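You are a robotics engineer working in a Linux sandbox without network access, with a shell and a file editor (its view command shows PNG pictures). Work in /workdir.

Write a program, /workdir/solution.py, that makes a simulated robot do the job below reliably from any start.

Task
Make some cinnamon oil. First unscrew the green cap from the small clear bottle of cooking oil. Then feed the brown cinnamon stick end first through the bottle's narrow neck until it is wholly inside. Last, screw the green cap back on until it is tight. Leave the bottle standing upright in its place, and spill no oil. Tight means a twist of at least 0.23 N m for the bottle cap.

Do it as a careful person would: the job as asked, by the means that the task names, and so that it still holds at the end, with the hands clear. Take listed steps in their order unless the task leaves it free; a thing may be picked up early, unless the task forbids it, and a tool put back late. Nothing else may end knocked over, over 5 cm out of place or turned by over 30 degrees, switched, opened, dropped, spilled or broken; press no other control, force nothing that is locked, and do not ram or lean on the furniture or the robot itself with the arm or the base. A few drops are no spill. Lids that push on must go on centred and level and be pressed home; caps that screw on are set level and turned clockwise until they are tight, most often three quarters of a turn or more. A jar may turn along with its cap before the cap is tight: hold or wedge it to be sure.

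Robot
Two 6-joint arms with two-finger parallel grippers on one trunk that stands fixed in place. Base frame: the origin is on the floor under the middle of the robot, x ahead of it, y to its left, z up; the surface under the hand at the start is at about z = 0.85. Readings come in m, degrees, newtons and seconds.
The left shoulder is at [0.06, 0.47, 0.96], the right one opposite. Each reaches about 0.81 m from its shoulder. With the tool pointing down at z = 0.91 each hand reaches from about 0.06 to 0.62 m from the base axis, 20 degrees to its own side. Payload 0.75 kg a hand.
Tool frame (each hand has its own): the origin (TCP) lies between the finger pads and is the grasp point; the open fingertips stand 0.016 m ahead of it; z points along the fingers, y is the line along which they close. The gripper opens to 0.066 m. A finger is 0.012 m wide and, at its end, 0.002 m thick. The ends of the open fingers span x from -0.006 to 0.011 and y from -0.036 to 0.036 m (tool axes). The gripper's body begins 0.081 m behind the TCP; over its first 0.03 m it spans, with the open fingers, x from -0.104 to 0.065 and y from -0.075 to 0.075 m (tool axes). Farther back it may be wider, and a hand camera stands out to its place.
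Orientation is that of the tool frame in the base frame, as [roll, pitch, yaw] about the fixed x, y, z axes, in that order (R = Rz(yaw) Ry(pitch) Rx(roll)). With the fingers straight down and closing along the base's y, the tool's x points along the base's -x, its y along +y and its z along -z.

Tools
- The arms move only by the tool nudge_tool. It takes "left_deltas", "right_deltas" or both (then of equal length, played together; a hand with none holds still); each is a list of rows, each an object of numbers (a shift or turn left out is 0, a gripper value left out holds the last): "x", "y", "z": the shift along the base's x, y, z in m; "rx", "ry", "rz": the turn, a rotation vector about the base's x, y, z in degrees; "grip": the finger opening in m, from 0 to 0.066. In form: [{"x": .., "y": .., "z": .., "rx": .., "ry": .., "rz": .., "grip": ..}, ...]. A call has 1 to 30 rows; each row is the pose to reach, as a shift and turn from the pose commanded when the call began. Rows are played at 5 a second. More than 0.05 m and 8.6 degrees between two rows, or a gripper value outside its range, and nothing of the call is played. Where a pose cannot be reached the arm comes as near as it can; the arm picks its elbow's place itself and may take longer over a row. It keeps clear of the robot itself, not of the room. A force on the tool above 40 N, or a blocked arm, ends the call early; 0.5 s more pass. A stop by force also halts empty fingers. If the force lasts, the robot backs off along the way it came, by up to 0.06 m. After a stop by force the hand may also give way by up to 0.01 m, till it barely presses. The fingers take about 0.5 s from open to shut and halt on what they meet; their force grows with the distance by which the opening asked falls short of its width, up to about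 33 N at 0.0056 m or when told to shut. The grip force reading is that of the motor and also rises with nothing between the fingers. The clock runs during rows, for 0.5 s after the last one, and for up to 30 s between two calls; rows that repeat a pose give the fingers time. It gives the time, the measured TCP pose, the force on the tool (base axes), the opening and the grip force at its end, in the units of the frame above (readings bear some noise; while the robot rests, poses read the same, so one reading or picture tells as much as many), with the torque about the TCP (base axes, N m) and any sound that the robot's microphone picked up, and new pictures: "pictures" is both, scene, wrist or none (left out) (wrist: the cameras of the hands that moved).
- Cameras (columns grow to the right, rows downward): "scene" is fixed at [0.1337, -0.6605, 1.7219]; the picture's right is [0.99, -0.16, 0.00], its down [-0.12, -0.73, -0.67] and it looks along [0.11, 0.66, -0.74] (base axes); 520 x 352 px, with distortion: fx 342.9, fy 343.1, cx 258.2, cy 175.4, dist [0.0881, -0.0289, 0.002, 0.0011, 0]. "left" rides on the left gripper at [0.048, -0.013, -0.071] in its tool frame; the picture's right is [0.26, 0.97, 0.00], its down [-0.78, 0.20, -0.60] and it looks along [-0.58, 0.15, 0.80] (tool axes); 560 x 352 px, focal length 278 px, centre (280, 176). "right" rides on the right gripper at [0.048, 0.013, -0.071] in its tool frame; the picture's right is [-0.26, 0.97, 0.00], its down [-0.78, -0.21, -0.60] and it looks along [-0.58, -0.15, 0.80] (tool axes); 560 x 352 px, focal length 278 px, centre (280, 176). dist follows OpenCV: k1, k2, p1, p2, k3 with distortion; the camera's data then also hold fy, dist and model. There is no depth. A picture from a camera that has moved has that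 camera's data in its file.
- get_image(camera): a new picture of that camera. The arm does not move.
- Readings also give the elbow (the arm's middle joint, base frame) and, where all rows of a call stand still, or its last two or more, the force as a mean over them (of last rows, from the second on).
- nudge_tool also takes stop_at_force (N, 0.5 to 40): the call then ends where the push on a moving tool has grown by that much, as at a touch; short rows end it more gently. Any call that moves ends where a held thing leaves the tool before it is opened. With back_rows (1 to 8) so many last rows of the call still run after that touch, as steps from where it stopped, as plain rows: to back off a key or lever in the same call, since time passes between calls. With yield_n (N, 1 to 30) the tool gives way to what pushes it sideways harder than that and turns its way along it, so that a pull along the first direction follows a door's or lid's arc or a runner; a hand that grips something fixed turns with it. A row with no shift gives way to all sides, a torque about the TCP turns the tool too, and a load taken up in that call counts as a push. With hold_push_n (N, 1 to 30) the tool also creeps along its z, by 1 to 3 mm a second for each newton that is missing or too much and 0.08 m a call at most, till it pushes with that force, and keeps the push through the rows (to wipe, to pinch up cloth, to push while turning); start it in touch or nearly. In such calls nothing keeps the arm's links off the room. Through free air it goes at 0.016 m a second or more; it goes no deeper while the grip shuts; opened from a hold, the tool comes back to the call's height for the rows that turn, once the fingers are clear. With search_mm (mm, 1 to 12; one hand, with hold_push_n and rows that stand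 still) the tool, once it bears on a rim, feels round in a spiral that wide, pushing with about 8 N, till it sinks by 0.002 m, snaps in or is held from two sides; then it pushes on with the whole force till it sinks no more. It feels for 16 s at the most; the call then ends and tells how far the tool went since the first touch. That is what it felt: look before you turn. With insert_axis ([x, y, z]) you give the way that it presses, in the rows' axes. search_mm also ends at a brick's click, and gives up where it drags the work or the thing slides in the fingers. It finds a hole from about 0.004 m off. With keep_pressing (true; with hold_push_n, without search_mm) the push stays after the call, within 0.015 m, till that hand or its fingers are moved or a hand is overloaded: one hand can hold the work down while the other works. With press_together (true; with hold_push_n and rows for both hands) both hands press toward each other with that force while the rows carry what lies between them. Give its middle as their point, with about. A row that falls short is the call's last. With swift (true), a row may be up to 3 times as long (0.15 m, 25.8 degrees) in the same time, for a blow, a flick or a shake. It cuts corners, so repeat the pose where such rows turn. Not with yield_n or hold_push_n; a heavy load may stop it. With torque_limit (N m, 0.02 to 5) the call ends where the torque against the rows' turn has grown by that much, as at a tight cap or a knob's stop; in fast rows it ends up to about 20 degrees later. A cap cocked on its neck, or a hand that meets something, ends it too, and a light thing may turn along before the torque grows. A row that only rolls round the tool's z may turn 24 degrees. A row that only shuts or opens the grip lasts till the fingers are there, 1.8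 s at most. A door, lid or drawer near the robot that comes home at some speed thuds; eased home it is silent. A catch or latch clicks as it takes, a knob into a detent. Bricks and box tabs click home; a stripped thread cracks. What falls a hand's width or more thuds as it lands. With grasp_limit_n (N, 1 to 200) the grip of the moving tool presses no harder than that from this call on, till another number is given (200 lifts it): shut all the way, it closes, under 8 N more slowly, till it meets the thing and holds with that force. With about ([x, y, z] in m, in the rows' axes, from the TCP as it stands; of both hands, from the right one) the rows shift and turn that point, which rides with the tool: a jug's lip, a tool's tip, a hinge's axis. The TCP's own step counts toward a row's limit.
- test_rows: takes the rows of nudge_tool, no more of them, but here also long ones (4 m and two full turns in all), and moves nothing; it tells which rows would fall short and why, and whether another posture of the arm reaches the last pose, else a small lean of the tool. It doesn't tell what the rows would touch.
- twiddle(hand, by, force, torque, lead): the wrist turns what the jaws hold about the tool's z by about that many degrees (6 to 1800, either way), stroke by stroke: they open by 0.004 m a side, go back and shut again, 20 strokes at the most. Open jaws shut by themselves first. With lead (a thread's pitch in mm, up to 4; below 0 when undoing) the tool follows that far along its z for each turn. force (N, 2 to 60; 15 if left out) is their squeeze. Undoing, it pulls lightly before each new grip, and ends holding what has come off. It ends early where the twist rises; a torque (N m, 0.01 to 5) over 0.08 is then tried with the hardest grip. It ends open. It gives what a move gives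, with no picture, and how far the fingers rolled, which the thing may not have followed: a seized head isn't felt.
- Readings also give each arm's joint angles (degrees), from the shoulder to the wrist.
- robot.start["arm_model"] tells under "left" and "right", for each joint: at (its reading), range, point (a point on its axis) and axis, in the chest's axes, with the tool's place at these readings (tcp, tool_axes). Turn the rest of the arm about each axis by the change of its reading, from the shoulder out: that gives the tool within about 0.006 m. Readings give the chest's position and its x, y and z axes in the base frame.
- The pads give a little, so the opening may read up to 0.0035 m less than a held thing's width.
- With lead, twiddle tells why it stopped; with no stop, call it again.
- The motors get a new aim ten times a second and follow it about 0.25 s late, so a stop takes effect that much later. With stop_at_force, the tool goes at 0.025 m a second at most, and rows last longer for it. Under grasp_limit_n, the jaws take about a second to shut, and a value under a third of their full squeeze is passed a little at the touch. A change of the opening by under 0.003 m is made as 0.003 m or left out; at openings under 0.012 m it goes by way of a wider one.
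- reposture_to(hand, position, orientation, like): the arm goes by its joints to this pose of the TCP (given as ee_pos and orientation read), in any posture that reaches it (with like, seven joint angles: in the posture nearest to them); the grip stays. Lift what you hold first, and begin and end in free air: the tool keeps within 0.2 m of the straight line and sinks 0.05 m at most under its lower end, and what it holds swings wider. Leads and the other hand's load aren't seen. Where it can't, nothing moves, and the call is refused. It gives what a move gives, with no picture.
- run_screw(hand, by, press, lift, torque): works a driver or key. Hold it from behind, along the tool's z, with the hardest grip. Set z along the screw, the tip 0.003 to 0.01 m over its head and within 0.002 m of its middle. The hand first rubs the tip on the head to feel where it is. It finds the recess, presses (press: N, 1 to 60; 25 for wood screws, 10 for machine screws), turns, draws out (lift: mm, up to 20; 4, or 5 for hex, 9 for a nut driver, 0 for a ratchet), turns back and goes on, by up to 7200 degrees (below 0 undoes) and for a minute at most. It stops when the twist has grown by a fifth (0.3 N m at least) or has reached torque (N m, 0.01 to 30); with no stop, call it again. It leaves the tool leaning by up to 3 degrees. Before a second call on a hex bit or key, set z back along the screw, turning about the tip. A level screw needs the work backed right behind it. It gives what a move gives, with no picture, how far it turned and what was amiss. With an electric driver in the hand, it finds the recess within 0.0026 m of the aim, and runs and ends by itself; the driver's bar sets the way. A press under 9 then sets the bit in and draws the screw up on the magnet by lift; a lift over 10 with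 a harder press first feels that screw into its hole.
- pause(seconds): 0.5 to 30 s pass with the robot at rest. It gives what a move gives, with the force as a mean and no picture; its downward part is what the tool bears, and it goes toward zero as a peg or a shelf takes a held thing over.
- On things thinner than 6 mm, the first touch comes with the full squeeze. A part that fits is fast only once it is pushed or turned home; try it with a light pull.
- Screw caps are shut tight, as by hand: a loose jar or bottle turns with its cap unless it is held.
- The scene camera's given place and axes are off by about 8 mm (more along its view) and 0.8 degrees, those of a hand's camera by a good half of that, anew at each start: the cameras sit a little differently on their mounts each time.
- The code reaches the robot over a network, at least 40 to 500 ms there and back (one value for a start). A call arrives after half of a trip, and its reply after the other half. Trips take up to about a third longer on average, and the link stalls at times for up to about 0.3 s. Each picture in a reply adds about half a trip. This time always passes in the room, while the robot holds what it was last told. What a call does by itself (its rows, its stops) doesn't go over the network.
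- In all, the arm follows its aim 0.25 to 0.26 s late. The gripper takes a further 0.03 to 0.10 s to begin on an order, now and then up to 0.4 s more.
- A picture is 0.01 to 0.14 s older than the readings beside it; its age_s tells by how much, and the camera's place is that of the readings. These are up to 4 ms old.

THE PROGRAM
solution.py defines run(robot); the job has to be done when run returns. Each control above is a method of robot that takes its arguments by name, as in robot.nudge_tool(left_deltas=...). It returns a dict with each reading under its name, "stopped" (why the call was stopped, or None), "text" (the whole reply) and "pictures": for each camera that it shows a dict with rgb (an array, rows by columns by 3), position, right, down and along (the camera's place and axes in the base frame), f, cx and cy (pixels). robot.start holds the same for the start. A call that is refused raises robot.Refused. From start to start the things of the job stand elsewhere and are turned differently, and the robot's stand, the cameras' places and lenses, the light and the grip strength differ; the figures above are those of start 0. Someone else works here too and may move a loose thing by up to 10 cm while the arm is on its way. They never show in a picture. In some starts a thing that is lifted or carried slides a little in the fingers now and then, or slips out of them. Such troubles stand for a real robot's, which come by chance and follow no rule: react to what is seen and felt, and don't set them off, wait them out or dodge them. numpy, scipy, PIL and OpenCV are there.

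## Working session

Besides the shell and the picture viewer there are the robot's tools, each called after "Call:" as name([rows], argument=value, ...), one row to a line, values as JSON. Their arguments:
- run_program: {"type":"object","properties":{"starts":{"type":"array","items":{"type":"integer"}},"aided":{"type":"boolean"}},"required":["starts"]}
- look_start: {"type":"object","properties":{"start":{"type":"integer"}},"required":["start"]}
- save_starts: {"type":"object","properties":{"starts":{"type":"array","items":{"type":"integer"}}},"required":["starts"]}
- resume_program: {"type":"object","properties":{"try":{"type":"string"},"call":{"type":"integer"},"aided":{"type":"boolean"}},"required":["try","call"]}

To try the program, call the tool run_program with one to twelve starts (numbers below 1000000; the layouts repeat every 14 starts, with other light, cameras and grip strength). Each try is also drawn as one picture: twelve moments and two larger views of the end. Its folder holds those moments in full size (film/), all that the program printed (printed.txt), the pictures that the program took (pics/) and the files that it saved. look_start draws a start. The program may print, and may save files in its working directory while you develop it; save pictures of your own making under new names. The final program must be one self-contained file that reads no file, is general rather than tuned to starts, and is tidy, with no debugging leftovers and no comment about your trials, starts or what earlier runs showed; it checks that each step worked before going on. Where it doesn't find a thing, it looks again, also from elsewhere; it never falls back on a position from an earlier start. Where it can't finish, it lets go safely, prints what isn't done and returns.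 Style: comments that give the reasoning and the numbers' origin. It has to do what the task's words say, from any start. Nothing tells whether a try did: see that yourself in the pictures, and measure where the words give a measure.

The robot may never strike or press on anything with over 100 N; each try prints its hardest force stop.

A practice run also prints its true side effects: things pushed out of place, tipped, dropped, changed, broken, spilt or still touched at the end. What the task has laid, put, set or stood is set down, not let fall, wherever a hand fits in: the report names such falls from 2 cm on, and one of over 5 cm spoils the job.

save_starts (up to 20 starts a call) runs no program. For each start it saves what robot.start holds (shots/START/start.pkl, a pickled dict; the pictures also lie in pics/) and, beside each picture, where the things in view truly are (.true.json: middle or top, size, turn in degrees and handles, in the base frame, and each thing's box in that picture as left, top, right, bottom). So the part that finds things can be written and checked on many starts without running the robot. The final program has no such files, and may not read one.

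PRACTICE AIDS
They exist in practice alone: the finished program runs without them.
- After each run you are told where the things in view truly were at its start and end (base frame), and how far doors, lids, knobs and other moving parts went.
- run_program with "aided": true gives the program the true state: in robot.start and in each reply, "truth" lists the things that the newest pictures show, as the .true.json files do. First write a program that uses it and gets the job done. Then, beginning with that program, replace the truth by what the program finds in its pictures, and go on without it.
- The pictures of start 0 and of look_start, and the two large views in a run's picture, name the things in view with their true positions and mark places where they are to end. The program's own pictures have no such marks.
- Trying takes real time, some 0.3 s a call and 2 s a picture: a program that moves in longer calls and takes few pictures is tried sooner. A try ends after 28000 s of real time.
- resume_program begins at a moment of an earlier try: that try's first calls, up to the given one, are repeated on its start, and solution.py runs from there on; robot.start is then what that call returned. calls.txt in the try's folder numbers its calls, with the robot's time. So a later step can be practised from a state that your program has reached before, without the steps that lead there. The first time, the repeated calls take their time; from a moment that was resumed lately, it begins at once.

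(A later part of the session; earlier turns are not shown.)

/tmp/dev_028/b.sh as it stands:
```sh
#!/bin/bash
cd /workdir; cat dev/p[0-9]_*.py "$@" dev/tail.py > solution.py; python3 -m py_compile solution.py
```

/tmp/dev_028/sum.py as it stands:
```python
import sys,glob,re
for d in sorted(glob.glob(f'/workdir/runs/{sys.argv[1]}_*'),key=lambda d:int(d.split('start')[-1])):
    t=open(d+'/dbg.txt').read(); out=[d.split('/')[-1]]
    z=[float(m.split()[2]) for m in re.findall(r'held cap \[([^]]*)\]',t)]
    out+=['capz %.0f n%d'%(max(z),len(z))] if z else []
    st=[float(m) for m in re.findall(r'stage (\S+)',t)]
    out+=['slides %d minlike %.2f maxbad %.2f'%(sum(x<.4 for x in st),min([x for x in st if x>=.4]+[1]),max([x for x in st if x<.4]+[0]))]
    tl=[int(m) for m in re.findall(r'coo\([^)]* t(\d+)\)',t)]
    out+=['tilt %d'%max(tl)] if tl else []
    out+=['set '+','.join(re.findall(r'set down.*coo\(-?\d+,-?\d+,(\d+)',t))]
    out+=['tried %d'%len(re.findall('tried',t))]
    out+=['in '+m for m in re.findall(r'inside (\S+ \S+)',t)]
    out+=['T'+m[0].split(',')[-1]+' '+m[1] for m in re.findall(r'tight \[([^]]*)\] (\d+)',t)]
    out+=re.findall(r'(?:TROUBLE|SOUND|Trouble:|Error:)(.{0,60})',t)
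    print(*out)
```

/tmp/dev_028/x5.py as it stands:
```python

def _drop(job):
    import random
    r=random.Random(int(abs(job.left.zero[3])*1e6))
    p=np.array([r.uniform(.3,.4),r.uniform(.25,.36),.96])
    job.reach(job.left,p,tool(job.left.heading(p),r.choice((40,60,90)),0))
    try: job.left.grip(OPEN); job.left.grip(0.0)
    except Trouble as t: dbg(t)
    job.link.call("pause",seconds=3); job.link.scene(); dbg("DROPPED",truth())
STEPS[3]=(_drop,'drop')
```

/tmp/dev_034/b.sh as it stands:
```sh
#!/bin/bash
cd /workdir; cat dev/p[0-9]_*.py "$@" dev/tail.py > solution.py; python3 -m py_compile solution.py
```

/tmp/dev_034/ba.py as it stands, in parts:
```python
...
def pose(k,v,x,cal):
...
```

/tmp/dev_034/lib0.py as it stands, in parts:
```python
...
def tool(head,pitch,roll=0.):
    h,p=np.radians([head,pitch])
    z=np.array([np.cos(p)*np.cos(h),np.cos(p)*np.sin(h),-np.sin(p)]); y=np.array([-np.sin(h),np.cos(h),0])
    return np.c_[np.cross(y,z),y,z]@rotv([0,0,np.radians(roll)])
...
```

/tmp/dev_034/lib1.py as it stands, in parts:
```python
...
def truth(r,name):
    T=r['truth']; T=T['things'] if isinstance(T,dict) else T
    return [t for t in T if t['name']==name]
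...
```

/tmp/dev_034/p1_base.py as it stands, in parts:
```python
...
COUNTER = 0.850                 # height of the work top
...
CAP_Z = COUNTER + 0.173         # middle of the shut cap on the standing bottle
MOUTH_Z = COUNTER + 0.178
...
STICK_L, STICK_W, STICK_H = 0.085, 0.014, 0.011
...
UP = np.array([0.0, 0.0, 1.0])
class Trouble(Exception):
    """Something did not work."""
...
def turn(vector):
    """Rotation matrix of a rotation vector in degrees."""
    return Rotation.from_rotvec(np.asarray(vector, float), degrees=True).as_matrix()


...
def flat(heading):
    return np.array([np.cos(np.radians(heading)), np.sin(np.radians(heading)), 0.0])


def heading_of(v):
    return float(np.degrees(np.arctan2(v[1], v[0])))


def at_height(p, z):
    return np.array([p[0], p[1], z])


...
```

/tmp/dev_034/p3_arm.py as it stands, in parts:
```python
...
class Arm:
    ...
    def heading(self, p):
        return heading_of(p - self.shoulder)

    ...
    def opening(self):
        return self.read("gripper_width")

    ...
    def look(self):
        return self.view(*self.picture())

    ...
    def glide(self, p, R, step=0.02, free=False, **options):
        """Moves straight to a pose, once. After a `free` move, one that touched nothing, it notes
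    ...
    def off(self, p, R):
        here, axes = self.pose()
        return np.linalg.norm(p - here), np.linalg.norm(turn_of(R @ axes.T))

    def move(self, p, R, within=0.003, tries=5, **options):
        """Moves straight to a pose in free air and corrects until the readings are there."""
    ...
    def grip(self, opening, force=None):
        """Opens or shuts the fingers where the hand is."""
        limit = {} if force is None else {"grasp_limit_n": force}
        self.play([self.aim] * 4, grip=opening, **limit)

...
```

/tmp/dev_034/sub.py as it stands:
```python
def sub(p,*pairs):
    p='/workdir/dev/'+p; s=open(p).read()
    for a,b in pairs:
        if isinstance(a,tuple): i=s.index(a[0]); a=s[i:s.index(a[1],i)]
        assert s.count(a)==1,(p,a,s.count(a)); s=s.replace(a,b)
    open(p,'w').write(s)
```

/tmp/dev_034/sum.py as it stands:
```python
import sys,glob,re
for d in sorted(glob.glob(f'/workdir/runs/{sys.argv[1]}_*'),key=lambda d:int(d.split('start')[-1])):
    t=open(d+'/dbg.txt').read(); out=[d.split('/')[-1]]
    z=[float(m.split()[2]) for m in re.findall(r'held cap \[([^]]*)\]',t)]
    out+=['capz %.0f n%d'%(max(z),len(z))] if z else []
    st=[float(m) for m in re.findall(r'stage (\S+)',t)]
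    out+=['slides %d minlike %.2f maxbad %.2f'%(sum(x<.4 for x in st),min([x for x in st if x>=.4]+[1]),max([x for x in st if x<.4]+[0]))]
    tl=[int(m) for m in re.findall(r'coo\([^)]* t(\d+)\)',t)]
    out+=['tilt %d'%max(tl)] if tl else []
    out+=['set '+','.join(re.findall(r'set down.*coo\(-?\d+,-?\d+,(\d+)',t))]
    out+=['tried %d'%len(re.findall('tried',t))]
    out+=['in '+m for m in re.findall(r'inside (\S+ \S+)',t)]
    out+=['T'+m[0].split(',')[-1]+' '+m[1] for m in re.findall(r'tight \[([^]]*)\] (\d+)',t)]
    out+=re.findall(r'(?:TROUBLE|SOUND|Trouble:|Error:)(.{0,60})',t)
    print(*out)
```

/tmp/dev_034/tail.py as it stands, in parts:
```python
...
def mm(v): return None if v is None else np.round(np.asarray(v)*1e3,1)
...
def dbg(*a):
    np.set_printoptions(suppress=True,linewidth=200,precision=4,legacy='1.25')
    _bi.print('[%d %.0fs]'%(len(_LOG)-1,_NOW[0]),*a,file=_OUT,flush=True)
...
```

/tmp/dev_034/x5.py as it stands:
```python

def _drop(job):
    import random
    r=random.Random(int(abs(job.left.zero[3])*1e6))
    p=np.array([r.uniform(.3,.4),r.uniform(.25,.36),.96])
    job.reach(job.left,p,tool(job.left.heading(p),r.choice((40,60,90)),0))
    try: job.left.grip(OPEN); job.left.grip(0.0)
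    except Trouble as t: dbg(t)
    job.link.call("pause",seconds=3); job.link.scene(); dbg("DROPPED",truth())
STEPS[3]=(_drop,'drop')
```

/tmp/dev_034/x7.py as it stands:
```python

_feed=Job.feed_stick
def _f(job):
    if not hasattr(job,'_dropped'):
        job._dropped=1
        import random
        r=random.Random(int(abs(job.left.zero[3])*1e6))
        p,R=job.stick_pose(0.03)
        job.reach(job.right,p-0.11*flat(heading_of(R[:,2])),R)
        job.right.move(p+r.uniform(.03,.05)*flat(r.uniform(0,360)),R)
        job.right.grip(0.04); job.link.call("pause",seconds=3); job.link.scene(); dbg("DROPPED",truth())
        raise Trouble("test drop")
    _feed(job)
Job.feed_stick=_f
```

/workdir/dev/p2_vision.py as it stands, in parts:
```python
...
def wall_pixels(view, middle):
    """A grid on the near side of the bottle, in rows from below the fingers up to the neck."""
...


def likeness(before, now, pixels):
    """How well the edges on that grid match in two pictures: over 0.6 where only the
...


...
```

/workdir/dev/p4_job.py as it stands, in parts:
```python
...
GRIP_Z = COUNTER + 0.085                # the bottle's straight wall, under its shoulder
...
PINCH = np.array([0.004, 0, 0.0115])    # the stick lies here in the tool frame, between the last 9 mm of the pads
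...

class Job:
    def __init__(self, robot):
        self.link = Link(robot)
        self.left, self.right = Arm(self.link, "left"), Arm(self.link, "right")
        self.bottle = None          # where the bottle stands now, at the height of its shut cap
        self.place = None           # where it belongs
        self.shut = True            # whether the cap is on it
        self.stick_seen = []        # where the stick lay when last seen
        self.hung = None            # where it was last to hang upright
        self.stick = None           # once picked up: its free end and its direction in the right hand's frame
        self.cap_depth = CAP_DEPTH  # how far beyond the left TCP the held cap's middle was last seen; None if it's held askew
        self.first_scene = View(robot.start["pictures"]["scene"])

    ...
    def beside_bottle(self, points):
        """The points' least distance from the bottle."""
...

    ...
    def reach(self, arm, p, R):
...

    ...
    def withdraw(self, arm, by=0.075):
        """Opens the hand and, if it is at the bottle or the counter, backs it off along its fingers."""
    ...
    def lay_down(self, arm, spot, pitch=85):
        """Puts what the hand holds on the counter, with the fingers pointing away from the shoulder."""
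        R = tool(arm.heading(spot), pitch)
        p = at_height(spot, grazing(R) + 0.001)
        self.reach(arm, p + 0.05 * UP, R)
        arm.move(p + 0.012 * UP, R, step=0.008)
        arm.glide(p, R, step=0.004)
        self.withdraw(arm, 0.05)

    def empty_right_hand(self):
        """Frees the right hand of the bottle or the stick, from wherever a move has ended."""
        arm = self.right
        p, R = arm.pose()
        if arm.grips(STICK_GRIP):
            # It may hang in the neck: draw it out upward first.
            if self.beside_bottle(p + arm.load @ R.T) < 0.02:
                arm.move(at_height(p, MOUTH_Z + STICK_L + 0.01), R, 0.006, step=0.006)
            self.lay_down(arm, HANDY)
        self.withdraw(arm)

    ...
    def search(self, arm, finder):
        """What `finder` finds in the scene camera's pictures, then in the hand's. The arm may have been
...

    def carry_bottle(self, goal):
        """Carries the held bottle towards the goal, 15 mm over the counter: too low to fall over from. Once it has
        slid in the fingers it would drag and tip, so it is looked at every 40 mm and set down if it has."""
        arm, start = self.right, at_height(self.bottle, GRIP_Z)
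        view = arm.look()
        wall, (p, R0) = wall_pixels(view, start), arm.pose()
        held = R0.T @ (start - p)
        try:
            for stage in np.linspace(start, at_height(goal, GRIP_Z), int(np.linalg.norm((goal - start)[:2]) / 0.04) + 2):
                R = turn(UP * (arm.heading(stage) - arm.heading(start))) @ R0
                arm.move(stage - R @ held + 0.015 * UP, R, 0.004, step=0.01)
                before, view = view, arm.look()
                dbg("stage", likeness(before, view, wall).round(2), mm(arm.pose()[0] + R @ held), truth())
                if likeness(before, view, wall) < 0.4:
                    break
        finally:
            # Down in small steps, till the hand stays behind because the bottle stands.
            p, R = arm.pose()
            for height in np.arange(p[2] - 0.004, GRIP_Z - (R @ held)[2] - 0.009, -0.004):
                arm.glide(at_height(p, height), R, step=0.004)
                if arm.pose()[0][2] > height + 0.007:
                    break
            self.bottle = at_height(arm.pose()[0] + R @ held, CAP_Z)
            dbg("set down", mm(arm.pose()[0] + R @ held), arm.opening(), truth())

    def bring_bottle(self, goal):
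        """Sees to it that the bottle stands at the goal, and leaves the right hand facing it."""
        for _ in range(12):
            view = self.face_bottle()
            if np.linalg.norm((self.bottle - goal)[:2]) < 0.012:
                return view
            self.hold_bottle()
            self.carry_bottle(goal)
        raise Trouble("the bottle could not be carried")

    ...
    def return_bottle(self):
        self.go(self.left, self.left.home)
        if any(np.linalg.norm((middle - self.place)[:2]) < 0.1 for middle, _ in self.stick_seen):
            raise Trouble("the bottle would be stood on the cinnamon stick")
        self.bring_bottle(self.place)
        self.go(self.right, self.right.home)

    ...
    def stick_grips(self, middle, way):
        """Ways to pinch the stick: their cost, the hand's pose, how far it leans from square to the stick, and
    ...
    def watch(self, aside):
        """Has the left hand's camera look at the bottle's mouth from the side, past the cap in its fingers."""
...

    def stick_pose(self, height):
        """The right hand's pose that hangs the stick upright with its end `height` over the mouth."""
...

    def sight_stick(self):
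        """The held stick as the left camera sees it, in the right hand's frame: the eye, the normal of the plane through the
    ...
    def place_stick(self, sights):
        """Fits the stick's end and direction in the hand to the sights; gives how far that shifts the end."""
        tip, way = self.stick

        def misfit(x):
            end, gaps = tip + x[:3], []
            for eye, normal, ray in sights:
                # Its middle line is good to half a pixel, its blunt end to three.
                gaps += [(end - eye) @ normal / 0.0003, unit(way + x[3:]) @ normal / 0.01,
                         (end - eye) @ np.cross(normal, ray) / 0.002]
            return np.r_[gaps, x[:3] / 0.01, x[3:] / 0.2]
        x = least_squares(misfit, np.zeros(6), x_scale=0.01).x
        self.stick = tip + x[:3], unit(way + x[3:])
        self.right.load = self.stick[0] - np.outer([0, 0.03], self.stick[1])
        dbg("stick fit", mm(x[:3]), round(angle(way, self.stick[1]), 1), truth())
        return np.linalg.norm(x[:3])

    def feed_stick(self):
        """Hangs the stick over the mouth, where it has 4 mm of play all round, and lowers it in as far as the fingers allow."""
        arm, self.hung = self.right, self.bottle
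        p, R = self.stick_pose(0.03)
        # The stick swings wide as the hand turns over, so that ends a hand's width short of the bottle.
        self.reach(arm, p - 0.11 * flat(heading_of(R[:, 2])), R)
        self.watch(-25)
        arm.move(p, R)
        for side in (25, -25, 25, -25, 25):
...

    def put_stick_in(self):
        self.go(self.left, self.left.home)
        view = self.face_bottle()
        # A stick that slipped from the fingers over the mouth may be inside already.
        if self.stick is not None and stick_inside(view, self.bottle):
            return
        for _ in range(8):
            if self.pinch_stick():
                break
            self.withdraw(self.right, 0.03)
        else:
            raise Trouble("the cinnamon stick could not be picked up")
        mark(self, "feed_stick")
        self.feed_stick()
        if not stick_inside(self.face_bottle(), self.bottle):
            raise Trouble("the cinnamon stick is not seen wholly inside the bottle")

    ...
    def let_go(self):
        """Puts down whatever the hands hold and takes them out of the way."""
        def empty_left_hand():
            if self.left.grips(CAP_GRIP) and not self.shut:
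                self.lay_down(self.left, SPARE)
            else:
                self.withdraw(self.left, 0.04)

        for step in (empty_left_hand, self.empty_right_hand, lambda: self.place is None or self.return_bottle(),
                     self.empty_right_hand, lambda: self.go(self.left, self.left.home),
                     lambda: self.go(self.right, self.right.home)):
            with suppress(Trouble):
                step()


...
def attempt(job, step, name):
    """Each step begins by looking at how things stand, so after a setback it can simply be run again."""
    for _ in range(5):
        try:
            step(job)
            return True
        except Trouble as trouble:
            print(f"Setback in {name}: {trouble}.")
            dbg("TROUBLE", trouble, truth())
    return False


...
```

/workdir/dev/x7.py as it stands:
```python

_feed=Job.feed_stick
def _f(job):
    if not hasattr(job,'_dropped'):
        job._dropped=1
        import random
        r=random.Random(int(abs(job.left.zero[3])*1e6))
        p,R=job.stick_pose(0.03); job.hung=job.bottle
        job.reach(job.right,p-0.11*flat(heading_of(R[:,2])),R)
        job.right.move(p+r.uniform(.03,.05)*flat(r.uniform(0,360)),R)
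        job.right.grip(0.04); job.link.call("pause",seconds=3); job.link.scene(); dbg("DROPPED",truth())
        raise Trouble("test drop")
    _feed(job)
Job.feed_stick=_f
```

```bash
cd /workdir/dev; cat > /tmp/e.py <<'EOF'
import sys; sys.path.insert(0,'/workdir/dev')
from sub import sub
sub('p4_job.py',
('''        """Puts what the hand holds on the counter, with the fingers pointing away from the shoulder."""
        R = tool(arm.heading(spot), pitch)
''','''        """Puts what the hand holds on the counter. The hand is turned a little aside, since
        slanting straight at the spot it would have its wrist stretched out, where it cannot steer."""
        R = tool(arm.heading(spot) - 30, pitch)
'''),
('''            if self.beside_bottle(p + arm.load @ R.T) < 0.02:
''','''            if p[2] > MOUTH_Z and self.beside_bottle(at_height(p, COUNTER)[None]) < 0.02:
'''),
('''        arm = self.right
        for _, p, R, lean, free in sorted(self.stick_grips(middle, way), key=lambda grip: grip[0]):
''','''        arm = self.right
        if self.beside_bottle(stick_line(middle, way)) < 0.015:
            return None
        for _, p, R, lean, free in sorted(self.stick_grips(middle, way), key=lambda grip: grip[0]):
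'''),
('''        self.stick_seen = []
        if free is not None:
            self.stick = R.T @ (middle + STICK_L / 2 * free - p), R.T @ free
            arm.load = self.stick[0] - np.outer([0, 0.03], self.stick[1])
''','''        self.stick_seen, arm.load = [], (stick_line(middle, way) - p) @ R
        if free is not None:
            self.stick = R.T @ (middle + STICK_L / 2 * free - p), R.T @ free
'''),
('''        self.right.load = self.stick[0] - np.outer([0, 0.03], self.stick[1])
''','''        self.right.load = stick_line(self.stick[0] - STICK_L / 2 * self.stick[1], self.stick[1])
'''),
('''class Job:
''','''def stick_line(middle, way):
    return middle + np.linspace(-0.5, 0.5, 5)[:, None] * STICK_L * way


class Job:
'''),
(('    def feed_stick(self):','    def put_stick_in(self):'),
'''    def lower_stick(self):
        """Lowers the stick through the mouth, where it has 4 mm of play all round, as far as the fingers allow.
        Tells whether it went in: on the rim it holds the hand up, and beside the neck the camera shows it."""
        arm = self.right
        arm.move(*self.stick_pose(0.012), 0.0012, step=0.006)
        arm.glide(*self.stick_pose(0.004), step=0.005, free=True)   # takes up the slack of the joints that reverse
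        dbg("over", mm(arm.pose()[0] - self.stick_pose(0.004)[0]), truth())
        arm.glide(*self.stick_pose(-0.01), step=0.005)
        eye, normal, _ = self.sight_stick()
        p, R = arm.pose()
        beside = abs(((at_height(self.bottle, MOUTH_Z) - p) @ R - eye) @ normal)
        dbg("in", mm(beside), mm(p - self.stick_pose(-0.01)[0]), truth())
        if beside > 0.007 or arm.off(*self.stick_pose(-0.01))[0] > 0.007:
            return False
        deep = self.stick_pose(0.02 - (self.stick[0] - PINCH) @ self.stick[1])
        arm.glide(*deep, step=0.005)
        dbg("deep", mm(arm.pose()[0] - deep[0]), truth())
        return arm.off(*deep)[0] < 0.009

    def feed_stick(self):
        """Hangs the stick over the mouth, looks at it from two sides till it hangs where it is thought to, and lets it in."""
        arm, self.hung = self.right, self.bottle
        p, R = self.stick_pose(0.03)
        # The stick swings wide as the hand turns over, so that ends a hand's width short of the bottle.
        self.reach(arm, p - 0.11 * flat(heading_of(R[:, 2])), R)
        self.watch(-25)
        arm.move(p, R)
        for side in (25, -25) * 4:
            sights = [self.sight_stick()]
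            self.watch(side)
            if self.place_stick(sights + [self.sight_stick()]) < 0.003 and self.lower_stick():
                arm.grip(0.04)
                self.withdraw(arm)
                dbg("dropped", truth())
                return
            arm.move(*self.stick_pose(0.015), 0.002, step=0.006)
        raise Trouble("the stick does not go into the neck")

    def put_stick_in(self):'''),
('    def put_stick_in(self):    def put_stick_in(self):','    def put_stick_in(self):'),
('''        except Trouble as trouble:
            print(f"Setback''','''        except (Trouble, ValueError) as trouble:    # the latter from a fit that breaks down on a useless picture
            dbg(_tb.format_exc() if isinstance(trouble, ValueError) else "")
            print(f"Setback'''),
('''            with suppress(Trouble):''','''            with suppress(Trouble, ValueError):'''))
EOF
python3 /tmp/e.py; cd /workdir; dev/b.sh dev/x7.py; echo ok
```

```text
ok
```

Call:
run_program(starts=[45,62,48,43,44,50,52,69], aided=true)

```text
start 45: the program ran to its end; ended at 426 s after 256 calls; force stops 0; side effects: none; picture: runs/036_start45/film.png
truly, at the start (base frame, m): cooking oil bottle middle [0.397, 0.108, 0.939], turned 91.0 degrees; cinnamon stick middle [0.398, -0.294, 0.856], turned 40.0 degrees; saucepan lid middle [0.5, 0.617, 0.965], turned 90.0 degrees; saucepan middle [0.5, 0.7, 0.899], turned 90.0 degrees; bottle cap middle [0.397, 0.108, 1.023], turned 91.0 degrees; teaspoon middle [0.54, -0.64, 0.857], turned 90.0 degrees
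truly, at the end (base frame, m): cooking oil bottle middle [0.399, 0.106, 0.939], turned 89.0 degrees; saucepan lid middle [0.5, 0.617, 0.965], turned 90.0 degrees; saucepan middle [0.5, 0.7, 0.899], turned 90.0 degrees; bottle cap middle [0.399, 0.106, 1.023], turned 153.0 degrees; teaspoon middle [0.54, -0.64, 0.857], turned 90.0 degrees
Setback in putting the cinnamon stick in: test drop.
Done: the stick is in the oil, the cap is tight and the bottle stands in its place.

start 62: the program ran to its end; ended at 780 s after 454 calls; force stops 0; side effects: cinnamon on the floor; picture: runs/036_start62/film.png
truly, at the start (base frame, m): cooking oil bottle middle [0.309, 0.001, 0.939], turned 167.0 degrees; cinnamon stick middle [0.397, -0.06, 0.856], turned 0.0 degrees; saucepan lid middle [0.5, 0.717, 0.965], turned 90.0 degrees; teaspoon middle [0.54, -0.54, 0.857], turned 90.0 degrees; bottle cap middle [0.517, 0.18, 0.961], turned 0.0 degrees; dahlia middle [0.66, 0.388, 0.952], turned -1.0 degrees; bud vase middle [0.633, 0.4, 0.917], turned 0.0 degrees; saucepan middle [0.5, 0.8, 0.899], turned 90.0 degrees; chilli sauce bottle middle [0.517, 0.18, 0.908], turned 0.0 degrees
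truly, at the end (base frame, m): cooking oil bottle middle [0.309, 0.001, 0.939], turned 167.0 degrees; teaspoon middle [0.54, -0.54, 0.857], turned 90.0 degrees; bottle cap middle [0.517, 0.18, 0.961], turned 0.0 degrees; bud vase middle [0.633, 0.4, 0.917], turned 0.0 degrees; chilli sauce bottle middle [0.517, 0.18, 0.908], turned 0.0 degrees
Setback in putting the cinnamon stick in: test drop.
Setback in putting the cinnamon stick in: the cinnamon stick was not found within reach.
Setback in putting the cinnamon stick in: the cinnamon stick was not found within reach.
Setback in putting the cinnamon stick in: the cinnamon stick was not found within reach.
Setback in putting the cinnamon stick in: the cinnamon stick was not found within reach.
Not done: putting the cinnamon stick in.

start 48: the program ran to its end; ended at 480 s after 254 calls; force stops 0; side effects: none; picture: runs/036_start48/film.png
truly, at the start (base frame, m): cooking oil bottle middle [0.309, 0.001, 0.939], turned 167.0 degrees; cinnamon stick middle [0.397, -0.06, 0.856], turned 0.0 degrees; saucepan lid middle [0.5, 0.717, 0.965], turned 90.0 degrees; teaspoon middle [0.54, -0.54, 0.857], turned 90.0 degrees; bottle cap middle [0.517, 0.18, 0.961], turned 0.0 degrees; dahlia middle [0.66, 0.388, 0.952], turned -1.0 degrees; bud vase middle [0.633, 0.4, 0.917], turned 0.0 degrees; saucepan middle [0.5, 0.8, 0.899], turned 90.0 degrees; chilli sauce bottle middle [0.517, 0.18, 0.908], turned 0.0 degrees
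truly, at the end (base frame, m): cooking oil bottle middle [0.308, 0.001, 0.939], turned 166.0 degrees; saucepan lid middle [0.5, 0.717, 0.965], turned 90.0 degrees; teaspoon middle [0.54, -0.54, 0.857], turned 90.0 degrees; bottle cap middle [0.517, 0.18, 0.961], turned 0.0 degrees; dahlia middle [0.66, 0.388, 0.952], turned -1.0 degrees; saucepan middle [0.5, 0.8, 0.899], turned 90.0 degrees; bud vase middle [0.633, 0.4, 0.917], turned 0.0 degrees; chilli sauce bottle middle [0.517, 0.18, 0.908], turned 0.0 degrees
Setback in putting the cinnamon stick in: test drop.
Done: the stick is in the oil, the cap is tight and the bottle stands in its place.

start 43: the program ran to its end; ended at 632 s after 402 calls; force stops 0; side effects: none; picture: runs/036_start43/film.png
truly, at the start (base frame, m): cooking oil bottle middle [0.497, 0.099, 0.939], turned 145.0 degrees; cinnamon stick middle [0.477, -0.046, 0.856], turned 45.0 degrees; bottle cap middle [0.497, 0.099, 1.023], turned 145.0 degrees; teaspoon middle [0.54, -0.64, 0.857], turned 90.0 degrees; dahlia middle [0.66, 0.288, 0.952], turned -1.0 degrees
truly, at the end (base frame, m): cooking oil bottle middle [0.5, 0.102, 0.939], turned 145.0 degrees; bottle cap middle [0.5, 0.102, 1.023], turned -149.0 degrees; teaspoon middle [0.54, -0.64, 0.857], turned 90.0 degrees
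Setback in putting the cinnamon stick in: test drop.
Setback in putting the cinnamon stick in: the cinnamon stick was not found within reach.
Done: the stick is in the oil, the cap is tight and the bottle stands in its place.

start 44: the program ran to its end; ended at 632 s after 422 calls; force stops 0; side effects: cinnamon on the floor; picture: runs/036_start44/film.png
truly, at the start (base frame, m): cooking oil bottle middle [0.498, -0.001, 0.939], turned -175.0 degrees; cinnamon stick middle [0.454, -0.162, 0.856], turned 49.0 degrees; saucepan lid middle [0.55, 0.717, 0.965], turned 90.0 degrees; teaspoon middle [0.59, -0.54, 0.857], turned 90.0 degrees
truly, at the end (base frame, m): cooking oil bottle middle [0.498, 0.002, 0.939], turned -177.0 degrees; teaspoon middle [0.59, -0.54, 0.857], turned 90.0 degrees
Setback in putting the cinnamon stick in: test drop.
Setback in putting the cinnamon stick in: the cinnamon stick was not found within reach.
Setback in putting the cinnamon stick in: the cinnamon stick was not found within reach.
Setback in putting the cinnamon stick in: the cinnamon stick was not found within reach.
Setback in putting the cinnamon stick in: the cinnamon stick was not found within reach.
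Not done: putting the cinnamon stick in.

start 50: the program ran to its end; ended at 787 s after 436 calls; force stops 0; side effects: cinnamon is still touched; picture: runs/036_start50/film.png
truly, at the start (base frame, m): cooking oil bottle middle [0.423, 0.092, 0.939], turned -46.0 degrees; cinnamon stick middle [0.326, -0.064, 0.856], turned 37.0 degrees; saucepan lid middle [0.5, 0.667, 0.965], turned 90.0 degrees; teaspoon middle [0.54, -0.59, 0.857], turned 90.0 degrees; saucepan middle [0.5, 0.75, 0.899], turned 90.0 degrees; bottle cap middle [0.423, 0.092, 1.023], turned -46.0 degrees; dahlia middle [0.66, 0.338, 0.952], turned -1.0 degrees; bud vase middle [0.633, 0.35, 0.917], turned 0.0 degrees
truly, at the end (base frame, m): cooking oil bottle middle [0.423, 0.091, 0.939], turned -43.0 degrees; cinnamon stick middle [0.111, 0.144, 0.839], turned 176.0 degrees; teaspoon middle [0.54, -0.59, 0.857], turned 90.0 degrees; bottle cap middle [0.423, 0.091, 1.023], turned 21.0 degrees
Setback in putting the cinnamon stick in: test drop.
Setback in putting the cinnamon stick in: the cinnamon stick was not found within reach.
Setback in putting the cinnamon stick in: the cinnamon stick was not found within reach.
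Setback in putting the cinnamon stick in: the cinnamon stick was not found within reach.
Setback in putting the cinnamon stick in: the cinnamon stick was not found within reach.
Not done: putting the cinnamon stick in.

start 52: the program ran to its end; ended at 715 s after 369 calls; force stops 0; side effects: none; picture: runs/036_start52/film.png
truly, at the start (base frame, m): cooking oil bottle middle [0.324, 0.022, 0.939], turned 177.0 degrees; cinnamon stick middle [0.255, -0.14, 0.856], turned -81.0 degrees; saucepan lid middle [0.5, 0.717, 0.965], turned 90.0 degrees; teaspoon middle [0.54, -0.54, 0.857], turned 90.0 degrees; bottle cap middle [0.517, 0.18, 0.961], turned 0.0 degrees; dahlia middle [0.66, 0.388, 0.952], turned -1.0 degrees; saucepan middle [0.5, 0.8, 0.899], turned 90.0 degrees; bud vase middle [0.633, 0.4, 0.917], turned 0.0 degrees; chilli sauce bottle middle [0.517, 0.18, 0.908], turned 0.0 degrees
truly, at the end (base frame, m): cooking oil bottle middle [0.324, 0.024, 0.939], turned 177.0 degrees; saucepan lid middle [0.5, 0.717, 0.965], turned 90.0 degrees; teaspoon middle [0.54, -0.54, 0.857], turned 90.0 degrees; bottle cap middle [0.517, 0.18, 0.961], turned 0.0 degrees; dahlia middle [0.66, 0.388, 0.952], turned -1.0 degrees; saucepan middle [0.5, 0.8, 0.899], turned 90.0 degrees; bud vase middle [0.633, 0.4, 0.917], turned 0.0 degrees; chilli sauce bottle middle [0.517, 0.18, 0.908], turned 0.0 degrees
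Setback in putting the cinnamon stick in: test drop.
Setback in putting the cinnamon stick in: the cinnamon stick was not found within reach.
Done: the stick is in the oil, the cap is tight and the bottle stands in its place.

start 69: the program ran to its end; ended at 607 s after 367 calls; force stops 0; side effects: none; picture: runs/036_start69/film.png
truly, at the start (base frame, m): cooking oil bottle middle [0.444, 0.06, 0.939], turned 152.0 degrees; cinnamon stick middle [0.418, -0.16, 0.856], turned 31.0 degrees; saucepan lid middle [0.5, 0.717, 0.965], turned 90.0 degrees; teaspoon middle [0.54, -0.54, 0.857], turned 90.0 degrees; dahlia middle [0.66, 0.388, 0.952], turned -1.0 degrees; saucepan middle [0.5, 0.8, 0.899], turned 90.0 degrees; bud vase middle [0.633, 0.4, 0.917], turned 0.0 degrees
truly, at the end (base frame, m): cooking oil bottle middle [0.443, 0.062, 0.939], turned 151.0 degrees; saucepan lid middle [0.5, 0.717, 0.965], turned 90.0 degrees; teaspoon middle [0.54, -0.54, 0.857], turned 90.0 degrees; dahlia middle [0.66, 0.388, 0.952], turned -1.0 degrees; saucepan middle [0.5, 0.8, 0.899], turned 90.0 degrees; bud vase middle [0.633, 0.4, 0.917], turned 0.0 degrees
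Setback in putting the cinnamon stick in: test drop.
Setback in putting the cinnamon stick in: the cinnamon stick was not found within reach.
Done: the stick is in the oil, the cap is tight and the bottle stands in its place.
```

```bash
cd /workdir; grep -h "DROPPED\|\] over \|\] in \|\] deep\|stick close" runs/036_*/dbg.txt | sed 's/bot(.*//; s/^\[[^]]*\]//' | cut -c1-150; python3 dev/sum.py 036 | cut -c1-200; dev/b.sh dev/x5.py
```

```text
 stick close [ 0.4  0.3 -0. ] 10 [0.7063 0.708  0.    ] coo(341,112,939 y156 t0) cin(477,-46,856 y45 t0) 
 DROPPED coo(341,112,939 y156 t0) cin(400,151,856 y-177 t180) 
 stick close [0. 0. 0.] 48 None coo(456,-155,939 y130 t0) cin(400,151,856 y-177 t180) 
 stick close [-0.8  0.4 -0. ] 10 [ 0.9012  0.4335 -0.    ] 
 over [-1.2  1.   0.4] coo(456,-155,939 y130 t0) cin(454,-156,1090 y-176 t90) 
 in 0.3 [-0.   0.6  1.1] coo(456,-155,939 y130 t0) cin(456,-156,1077 y-173 t89) 
 deep [ 0.2 -0.5  0.3] coo(456,-155,939 y130 t0) cin(456,-157,1020 y-177 t90) 
 stick close [ 0.6  0.1 -0. ] 10 [0.6656 0.7463 0.    ] coo(325,124,939 y-156 t0) cin(454,-162,856 y49 t0) 
 DROPPED coo(325,124,939 y-156 t0) cin(420,-294,6 y91 t57) 
 stick close [-0.1 -0.2 -0. ] 10 [ 0.773   0.6344 -0.    ] coo(336,120,939 y97 t0) cin(398,-294,856 y40 t0) 
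 DROPPED coo(336,120,939 y97 t0) cin(349,81,892 y-109 t90) 
 stick close [ 0.7  1.5 -0. ] 25 [-0. -0. -1.] coo(336,120,939 y97 t0) cin(349,81,892 y-109 t90) 
 over [ 0.1 -0.4 -2.3] coo(336,120,939 y97 t0) cin(337,120,1077 y-68 t89) 
 in 0.9 [ 0.6  0.9 -1.9] coo(336,120,939 y97 t0) cin(338,122,1063 y-92 t89) 
 deep [0.5 0.6 0.5] coo(336,120,939 y97 t0) cin(337,121,1024 y-64 t89) 
 stick close [ 0.6  0.7 -0. ] 10 [ 0.9996  0.0272 -0.    ] coo(342,115,939 y168 t0) cin(397,-60,856 y0 t0) 
 DROPPED coo(342,115,939 y168 t0) cin(370,5,856 y133 t123) 
 stick close [ 1.2 -0.2 -0. ] 18 [-0.6817  0.7317  0.    ] coo(342,115,939 y168 t0) cin(370,5,856 y133 t123) 
 over [-0.5  0.1  5.4] coo(342,115,939 y168 t0) cin(342,115,1084 y69 t90) 
 in 0.1 [ 0.3 -0.2  1.1] coo(342,115,939 y168 t0) cin(342,114,1066 y-115 t90) 
 deep [ 0.2 -0.7 -0.1] coo(342,115,939 y168 t0) cin(343,113,1021 y-95 t90) 
 stick close [ 0.7  0.7 -0. ] 10 [ 0.8094  0.5873 -0.    ] coo(323,124,939 y-36 t0) cin(326,-64,856 y37 t0) 
 DROPPED coo(323,124,939 y-36 t0) cin(111,144,839 y176 t0) 
 stick close [ 0.6 -0.7 -0. ] 10 [-0.1573  0.9876  0.    ] coo(334,117,939 y179 t0) cin(255,-140,856 y-81 t0) 
 DROPPED coo(334,117,939 y179 t0) cin(325,165,892 y15 t90) 
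 stick close [-0.4 -0.1 -0. ] 25 [-0. -0. -1.] coo(449,-155,939 y153 t0) cin(325,165,892 y15 t90) 
 over [-0.9 -0.2 -0.6] coo(449,-155,939 y153 t0) cin(447,-154,1087 y-160 t90) 
 in 1.1 [1.  0.4 0.6] coo(449,-155,939 y153 t0) cin(449,-154,1074 y-157 t91) 
 deep [0.5 0.2 0.1] coo(449,-155,939 y153 t0) cin(448,-154,1022 y-161 t90) 
 stick close [0.  0.6 0. ] 10 [ 0.9996  0.0281 -0.    ] coo(341,111,939 y169 t0) cin(397,-60,856 y0 t0) 
 DROPPED coo(341,111,939 y169 t0) cin(658,99,6 y144 t123) 
 stick close [ 0.2  0.6 -0. ] 10 [ 0.841  0.541 -0.   ] coo(351,112,939 y162 t0) cin(418,-160,856 y31 t0) 
 DROPPED coo(351,112,939 y162 t0) cin(308,108,856 y54 t123) 
 stick close [-0.1 -0.1 -0. ] 10 [0.5691 0.8223 0.    ] coo(467,-161,939 y135 t0) cin(308,108,856 y54 t123) 
 over [-0.6 -0.4  1.8] coo(467,-161,939 y135 t0) cin(465,-163,1078 y116 t90) 
 in 0.1 [ 0.1  0.  -1.4] coo(467,-161,939 y135 t0) cin(466,-162,1062 y123 t90) 
 deep [-0.5 -0.2 -1.3] coo(467,-161,939 y135 t0) cin(465,-162,1020 y134 t90) 
036_start43 capz 6 n6 slides 0 minlike 0.43 maxbad 0.00 tilt 3 set 939,939,939,939 tried 1 in 0.0 0.0 in 0.0 0.0 in 0.19 0.0 T 0.51 274  heard: thud  test drop coo(341,112,939 y156 t0) cin(400,151,856
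036_start44 capz 6 n5 slides 0 minlike 0.77 maxbad 0.00 tilt 1 set 939,939,939,939 tried 1 in 0.0 0.0 in 0.0 0.0 in 0.0 0.0 in 0.0 0.0 T 0.69 273  heard: thud, thud  test drop coo(325,124,939 y-156 t0
036_start45 capz 7 n12 slides 0 minlike 0.82 maxbad 0.00 tilt 1 set 939,939 tried 2 in 0.0 0.0 in 0.3 0.0 T 0.81 273  heard: thud  test drop coo(336,120,939 y97 t0) cin(349,81,892 y-109 t90)
036_start48 capz 6 n4 slides 0 minlike 0.66 maxbad 0.00 tilt 1 set 939,939 tried 1 in 0.0 0.0 in 0.21 0.0 T 0.86 273  heard: thud  test drop coo(342,115,939 y168 t0) cin(370,5,856 y133 t123)
036_start50 capz 6 n4 slides 2 minlike 0.82 maxbad 0.10 tilt 4 set 939,939,939,940,939,939 tried 1 in 0.0 0.0 in 0.0 0.0 in 0.0 0.0 in 0.0 0.0 T 0.81 273  heard: thud  test drop coo(323,124,939 y-36 t
036_start52 capz 6 n10 slides 0 minlike 0.45 maxbad 0.00 tilt 1 set 939,939,939,939 tried 2 in 0.0 0.0 in 0.0 0.0 in 0.29 0.0 T 0.64 273  heard: thud  test drop coo(334,117,939 y179 t0) cin(325,165,89
036_start62 capz 13 n13 slides 0 minlike 0.66 maxbad 0.00 tilt 1 set 939,939,939,939 tried 4 in 0.0 0.0 in 0.0 0.0 in 0.0 0.0 in 0.0 0.0 T 0.76 273  heard: thud, thud, thud  test drop coo(341,111,939 
036_start69 capz 10 n9 slides 2 minlike 0.47 maxbad 0.17 tilt 1 set 939,939,939,939,939,939 tried 2 in 0.0 0.0 in 0.0 0.0 in 0.22 0.0 T 0.62 272  heard: thud  test drop coo(351,112,939 y162 t0) cin(30
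```

Call:
run_program(starts=[70,71,72,73,74,75], aided=true)

```text
start 70: the program ran to its end; ended at 540 s after 315 calls; force stops 0; side effects: none; picture: runs/037_start70/film.png
truly, at the start (base frame, m): cooking oil bottle middle [0.305, 0.061, 0.939], turned -155.0 degrees; cinnamon stick middle [0.459, -0.028, 0.856], turned 14.0 degrees; bottle cap middle [0.305, 0.061, 1.023], turned -155.0 degrees; teaspoon middle [0.54, -0.54, 0.857], turned 90.0 degrees; bottle cap middle [0.569, 0.18, 0.961], turned 0.0 degrees
truly, at the end (base frame, m): cooking oil bottle middle [0.305, 0.065, 0.939], turned -153.0 degrees; cinnamon stick middle [0.459, -0.028, 0.856], turned 14.0 degrees; bottle cap middle [0.305, 0.065, 1.023], turned -67.0 degrees; teaspoon middle [0.54, -0.54, 0.857], turned 90.0 degrees; bottle cap middle [0.569, 0.18, 0.961], turned 0.0 degrees
Done: the stick is in the oil, the cap is tight and the bottle stands in its place.

start 71: the program ran to its end; ended at 498 s after 278 calls; force stops 0; side effects: none; picture: runs/037_start71/film.png
truly, at the start (base frame, m): cooking oil bottle middle [0.497, 0.099, 0.939], turned 145.0 degrees; cinnamon stick middle [0.477, -0.046, 0.856], turned 45.0 degrees; saucepan lid middle [0.5, 0.617, 0.965], turned 90.0 degrees; saucepan middle [0.5, 0.7, 0.899], turned 90.0 degrees; teaspoon middle [0.54, -0.64, 0.857], turned 90.0 degrees; bottle cap middle [0.497, 0.099, 1.023], turned 145.0 degrees; dahlia middle [0.66, 0.288, 0.952], turned -1.0 degrees
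truly, at the end (base frame, m): cooking oil bottle middle [0.498, 0.099, 0.939], turned 144.0 degrees; cinnamon stick middle [0.477, -0.046, 0.856], turned 45.0 degrees; saucepan lid middle [0.5, 0.617, 0.965], turned 90.0 degrees; saucepan middle [0.5, 0.7, 0.899], turned 90.0 degrees; teaspoon middle [0.54, -0.64, 0.857], turned 90.0 degrees; bottle cap middle [0.498, 0.099, 1.023], turned -149.0 degrees
Done: the stick is in the oil, the cap is tight and the bottle stands in its place.

start 72: the program ran to its end; ended at 474 s after 272 calls; force stops 0; side effects: oil tipped; spilled 106 ml or g; oil was pushed out of place; something was spilt; picture: runs/037_start72/film.png
truly, at the start (base frame, m): cooking oil bottle middle [0.498, -0.001, 0.939], turned -175.0 degrees; cinnamon stick middle [0.454, -0.162, 0.856], turned 49.0 degrees; saucepan lid middle [0.55, 0.717, 0.965], turned 90.0 degrees; teaspoon middle [0.59, -0.54, 0.857], turned 90.0 degrees
truly, at the end (base frame, m): cooking oil bottle middle [0.391, -0.207, 0.877], turned 138.0 degrees; cinnamon stick middle [0.462, -0.166, 0.856], turned 51.0 degrees; bottle cap middle [0.339, 0.345, 0.866], turned 66.0 degrees; teaspoon middle [0.59, -0.54, 0.857], turned 90.0 degrees
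Setback in screwing the cap on tight: the oil bottle was not found.
Setback in screwing the cap on tight: the oil bottle was not found.
Setback in screwing the cap on tight: the oil bottle was not found.
Setback in screwing the cap on tight: the oil bottle was not found.
Setback in screwing the cap on tight: the oil bottle was not found.
Not done: screwing the cap on tight, standing the bottle in its place.

start 73: the program ran to its end; ended at 569 s after 350 calls; force stops 0; side effects: none; picture: runs/037_start73/film.png
truly, at the start (base frame, m): cooking oil bottle middle [0.397, 0.108, 0.939], turned 91.0 degrees; cinnamon stick middle [0.398, -0.294, 0.856], turned 40.0 degrees; saucepan lid middle [0.5, 0.617, 0.965], turned 90.0 degrees; saucepan middle [0.5, 0.7, 0.899], turned 90.0 degrees; bottle cap middle [0.397, 0.108, 1.023], turned 91.0 degrees; teaspoon middle [0.54, -0.64, 0.857], turned 90.0 degrees
truly, at the end (base frame, m): cooking oil bottle middle [0.396, 0.107, 0.939], turned 91.0 degrees; cinnamon stick middle [0.398, -0.294, 0.856], turned 40.0 degrees; saucepan middle [0.5, 0.7, 0.899], turned 90.0 degrees; bottle cap middle [0.396, 0.107, 1.024], turned 167.0 degrees; teaspoon middle [0.54, -0.64, 0.857], turned 90.0 degrees
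Done: the stick is in the oil, the cap is tight and the bottle stands in its place.

start 74: the program ran to its end; ended at 383 s after 209 calls; force stops 0; side effects: none; picture: runs/037_start74/film.png
truly, at the start (base frame, m): cooking oil bottle middle [0.336, 0.114, 0.939], turned 50.0 degrees; cinnamon stick middle [0.466, -0.178, 0.856], turned 178.0 degrees; saucepan lid middle [0.55, 0.617, 0.965], turned 90.0 degrees; bottle cap middle [0.336, 0.114, 1.023], turned 50.0 degrees; saucepan middle [0.55, 0.7, 0.899], turned 90.0 degrees; teaspoon middle [0.59, -0.64, 0.857], turned 90.0 degrees
truly, at the end (base frame, m): cooking oil bottle middle [0.338, 0.122, 0.939], turned 49.0 degrees; cinnamon stick middle [0.466, -0.181, 0.856], turned 178.0 degrees; saucepan lid middle [0.55, 0.617, 0.965], turned 90.0 degrees; bottle cap middle [0.338, 0.122, 1.024], turned 122.0 degrees; saucepan middle [0.55, 0.7, 0.899], turned 90.0 degrees; teaspoon middle [0.59, -0.64, 0.857], turned 90.0 degrees
Done: the stick is in the oil, the cap is tight and the bottle stands in its place.

start 75: the program ran to its end; ended at 563 s after 337 calls; force stops 0; side effects: none; picture: runs/037_start75/film.png
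truly, at the start (base frame, m): cooking oil bottle middle [0.412, 0.045, 0.939], turned 116.0 degrees; cinnamon stick middle [0.524, -0.243, 0.856], turned 115.0 degrees; saucepan lid middle [0.55, 0.517, 0.965], turned 90.0 degrees; saucepan middle [0.55, 0.6, 0.899], turned 90.0 degrees
truly, at the end (base frame, m): cooking oil bottle middle [0.414, 0.044, 0.939], turned 121.0 degrees; cinnamon stick middle [0.524, -0.243, 0.856], turned 115.0 degrees; saucepan lid middle [0.55, 0.517, 0.965], turned 90.0 degrees; saucepan middle [0.55, 0.6, 0.899], turned 90.0 degrees
Done: the stick is in the oil, the cap is tight and the bottle stands in its place.
```

```bash
cd /workdir; grep -B14 -A6 "set down" runs/037_start72/dbg.txt | tail -22 | sed 's/bot(.*//' | cut -c1-170; python3 - <<'EOF'
import glob,re
import numpy as np
A=[];B=[]
for f in glob.glob('/workdir/runs/03[0-7]_*/dbg.txt')+glob.glob('/workdir/runs/029_*/dbg.txt'):
    last=None
    for l in open(f):
        m=re.search(r'stage (\S+)',l)
        if m: last=float(m.group(1))
        m=re.search(r'set down \[([^]]*)\]',l)
        if m: (A if last>=0.4 else B).append((float(m.group(1).split()[2]),f.split('/')[-2]))
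print(len(A),sorted(A)[:3],sorted(A)[-12:]); print(sorted(round(b[0]) for b in B))
EOF
```

```text
--
[318 277s] stage 0.68 [378.6  27.9 949.8] coo(373,31,954 y-160 t0) cin(454,-162,856 y49 t0) 
[320 279s] go fine right [-0.3 -1.2  1.3] 0.3 [-3.1 -2.8  5.4 -0.3 -2.4  0.2] [ 0.05 -0.29  0.27  0.37 -0.09 -0.4 ]
[323 280s] stage 0.71 [390.7  -8.5 951.5] coo(385,-5,956 y-163 t0) cin(454,-162,856 y49 t0) 
[325 283s] go fine right [-0.7  0.2  1.6] 0.3 [-3.5 -2.   4.3 -0.5 -2.1  0.5] [ 0.05 -0.17  0.06 -0.08 -0.1   0.21]
[328 284s] stage 0.71 [405.3 -42.9 951.4] coo(400,-39,955 y-166 t0) cin(454,-162,856 y49 t0) 
[330 286s] go fine right [0.6 0.9 0.2] 0.2 [-3.7 -1.8  3.9  0.1 -2.  -0.2] [-0.07  0.12 -0.23 -0.3   0.05  0.12]
[333 287s] stage 0.73 [421.2 -77.9 950.1] coo(416,-74,954 y-169 t0) cin(454,-162,856 y49 t0) 
[335 290s] go fine right [ 0.2 -1.  -0.2] 0.1 [-3.8 -1.8  3.6  0.3 -1.8 -0.1] [-0.16 -0.04  0.12 -0.18 -0.04  0.02]
[338 290s] stage 0.7 [ 435.5 -115.3  949.9] coo(431,-111,954 y-173 t0) cin(454,-162,856 y49 t0) 
[340 293s] go fine right [ 1.3 -0.6 -0.4] 0.2 [-3.9 -1.4  2.7  0.2 -1.3 -0.1] [-0.15  0.13 -0.14  0.02  0.03 -0.  ]
[343 294s] stage 0.7 [ 451.1 -150.2  949.7] coo(447,-146,954 y-177 t0) cin(454,-162,856 y49 t0) 
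[345 296s] go fine right [0.  0.3 0.6] 0.1 [-0.   0.7  0.   0.  -0.8 -0. ] [ 0.03 -0.04 -0.04  0.    0.02  0.01]
[347 298s] go fine right [0.  0.5 4.1] 0.7 [-0.   0.8  0.  -0.  -0.8 -0. ] [ 0.04 -0.28 -0.04  0.01 -0.4  -0.08]
[349 300s] go fine right [-0.1  1.2  7.8] 1.3 [-0.   1.   0.  -0.  -0.3  0.1] [-0.   -0.64 -0.08 -0.35 -0.47 -0.29]
[349 300s] set down [ 451.  -149.   945.5] 0.0497 coo(447,-144,949 y-177 t1) cin(455,-161,855 y49 t1) 
[353 305s] go fine right [-0.9  1.6  5. ] 0.8 [-0.2 -8.7 15.8 -0.1 -7.1 -0. ] [ 0.09 -0.62 -0.06 -0.34  0.01  0.13]
[355 306s] go fine right [0.4 0.5 1.9] 0.4 [ 0.2  2.8 -1.6  1.2  0.7 -0.5] [ 0.23 -0.16 -0.11  0.52 -0.02 -0.09]
[357 308s] go fine right [0.1 0.5 0.2] 0.1 [-0.2  0.2  0.1 -0.5  0.   0.1] [ 0.05  0.07 -0.09  0.01 -0.07 -0.07]
[360 309s] ring [ 0.4628 -0.1606  1.0113] 0.25
[360 309s] go right [ 45. -36. 107.   2.  91.   1.] 2 room 0.025
[365 315s] ring [ 0.287  -0.2989  1.0115] 0.18
153 [(932.8, '036_start43'), (933.1, '037_start71'), (933.6, '032_start45')] [(936.3, '034_start63'), (936.3, '035_start55'), (936.4, '032_start39'), (936.4, '034_start68'), (936.5, '029_start40'), (936.5, '035_start48'), (936.8, '036_start43'), (936.8, '037_start73'), (936.8, '037_start75'), (940.9, '037_start74'), (945.5, '037_start72'), (946.0, '031_start39')]
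[935, 935, 935, 935, 936, 936, 936, 937, 937, 937, 937, 937, 937, 937, 937, 937, 938, 939, 940, 940, 945, 946, 947, 947, 948, 949, 950, 950, 951, 952, 952, 952, 953, 954, 954, 955, 955, 955, 955, 955, 956]
```

```bash
cd /workdir/dev; cat > /tmp/e.py <<'EOF'
import sys; sys.path.insert(0,'/workdir/dev')
from sub import sub
sub('p4_job.py',
(('    def carry_bottle(self, goal):','    def bring_bottle(self, goal):'),
'''    def set_bottle_down(self, held):
        """Goes down in small steps till the hand stays behind because the bottle stands; gives how far above the counter."""
        arm = self.right
        p, R = arm.pose()
        for height in np.arange(p[2] - 0.004, GRIP_Z - (R @ held)[2] - 0.009, -0.004):
            arm.glide(at_height(p, height), R, step=0.004)
            if arm.pose()[0][2] > height + 0.007:
                break
        middle = arm.pose()[0] + R @ held
        self.bottle = at_height(middle, CAP_Z)
        dbg("set down", mm(middle), arm.opening(), truth())
        return middle[2] - GRIP_Z

    def carry_bottle(self, goal):
        """Carries the held bottle towards the goal, 15 mm over the counter: too low to fall over from. Once it has
        slid in the fingers it would drag and tip, so it is looked at every 40 mm and set down if it has."""
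        arm, start = self.right, at_height(self.bottle, GRIP_Z)
        view = arm.look()
        wall, (p, R0) = wall_pixels(view, start), arm.pose()
        held = R0.T @ (start - p)
        for end in (goal, start):
            try:
                count = int(np.linalg.norm((end - self.bottle)[:2]) / 0.04) + 2
                for stage in np.linspace(at_height(self.bottle, GRIP_Z), at_height(end, GRIP_Z), count):
                    R = turn(UP * (arm.heading(stage) - arm.heading(start))) @ R0
                    arm.move(stage - R @ held + 0.015 * UP, R, 0.004, step=0.01)
                    before, view = view, arm.look()
                    dbg("stage", likeness(before, view, wall).round(2), mm(arm.pose()[0] + R @ held), truth())
                    if likeness(before, view, wall) < 0.4:
                        break
            finally:
                height = self.set_bottle_down(held)
            # On the bare counter it stands within 2 mm of its height. Higher, though it has not slid,
            # it has met something and would topple when let go: then it goes back.
            if height < 0.004 or likeness(before, arm.look(), wall) < 0.4:
                break
        if end is start:
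            raise Trouble("something lies where the bottle is to stand")

'''),
('''        if any(np.linalg.norm((middle - self.place)[:2]) < 0.1 for middle, _ in self.stick_seen):
            raise Trouble("the bottle would be stood on the cinnamon stick")
''',''))
EOF
python3 /tmp/e.py; grep -n "def bring_bottle" p4_job.py; cd /workdir; dev/b.sh dev/x5.py
```

```text
284:    def bring_bottle(self, goal):
```

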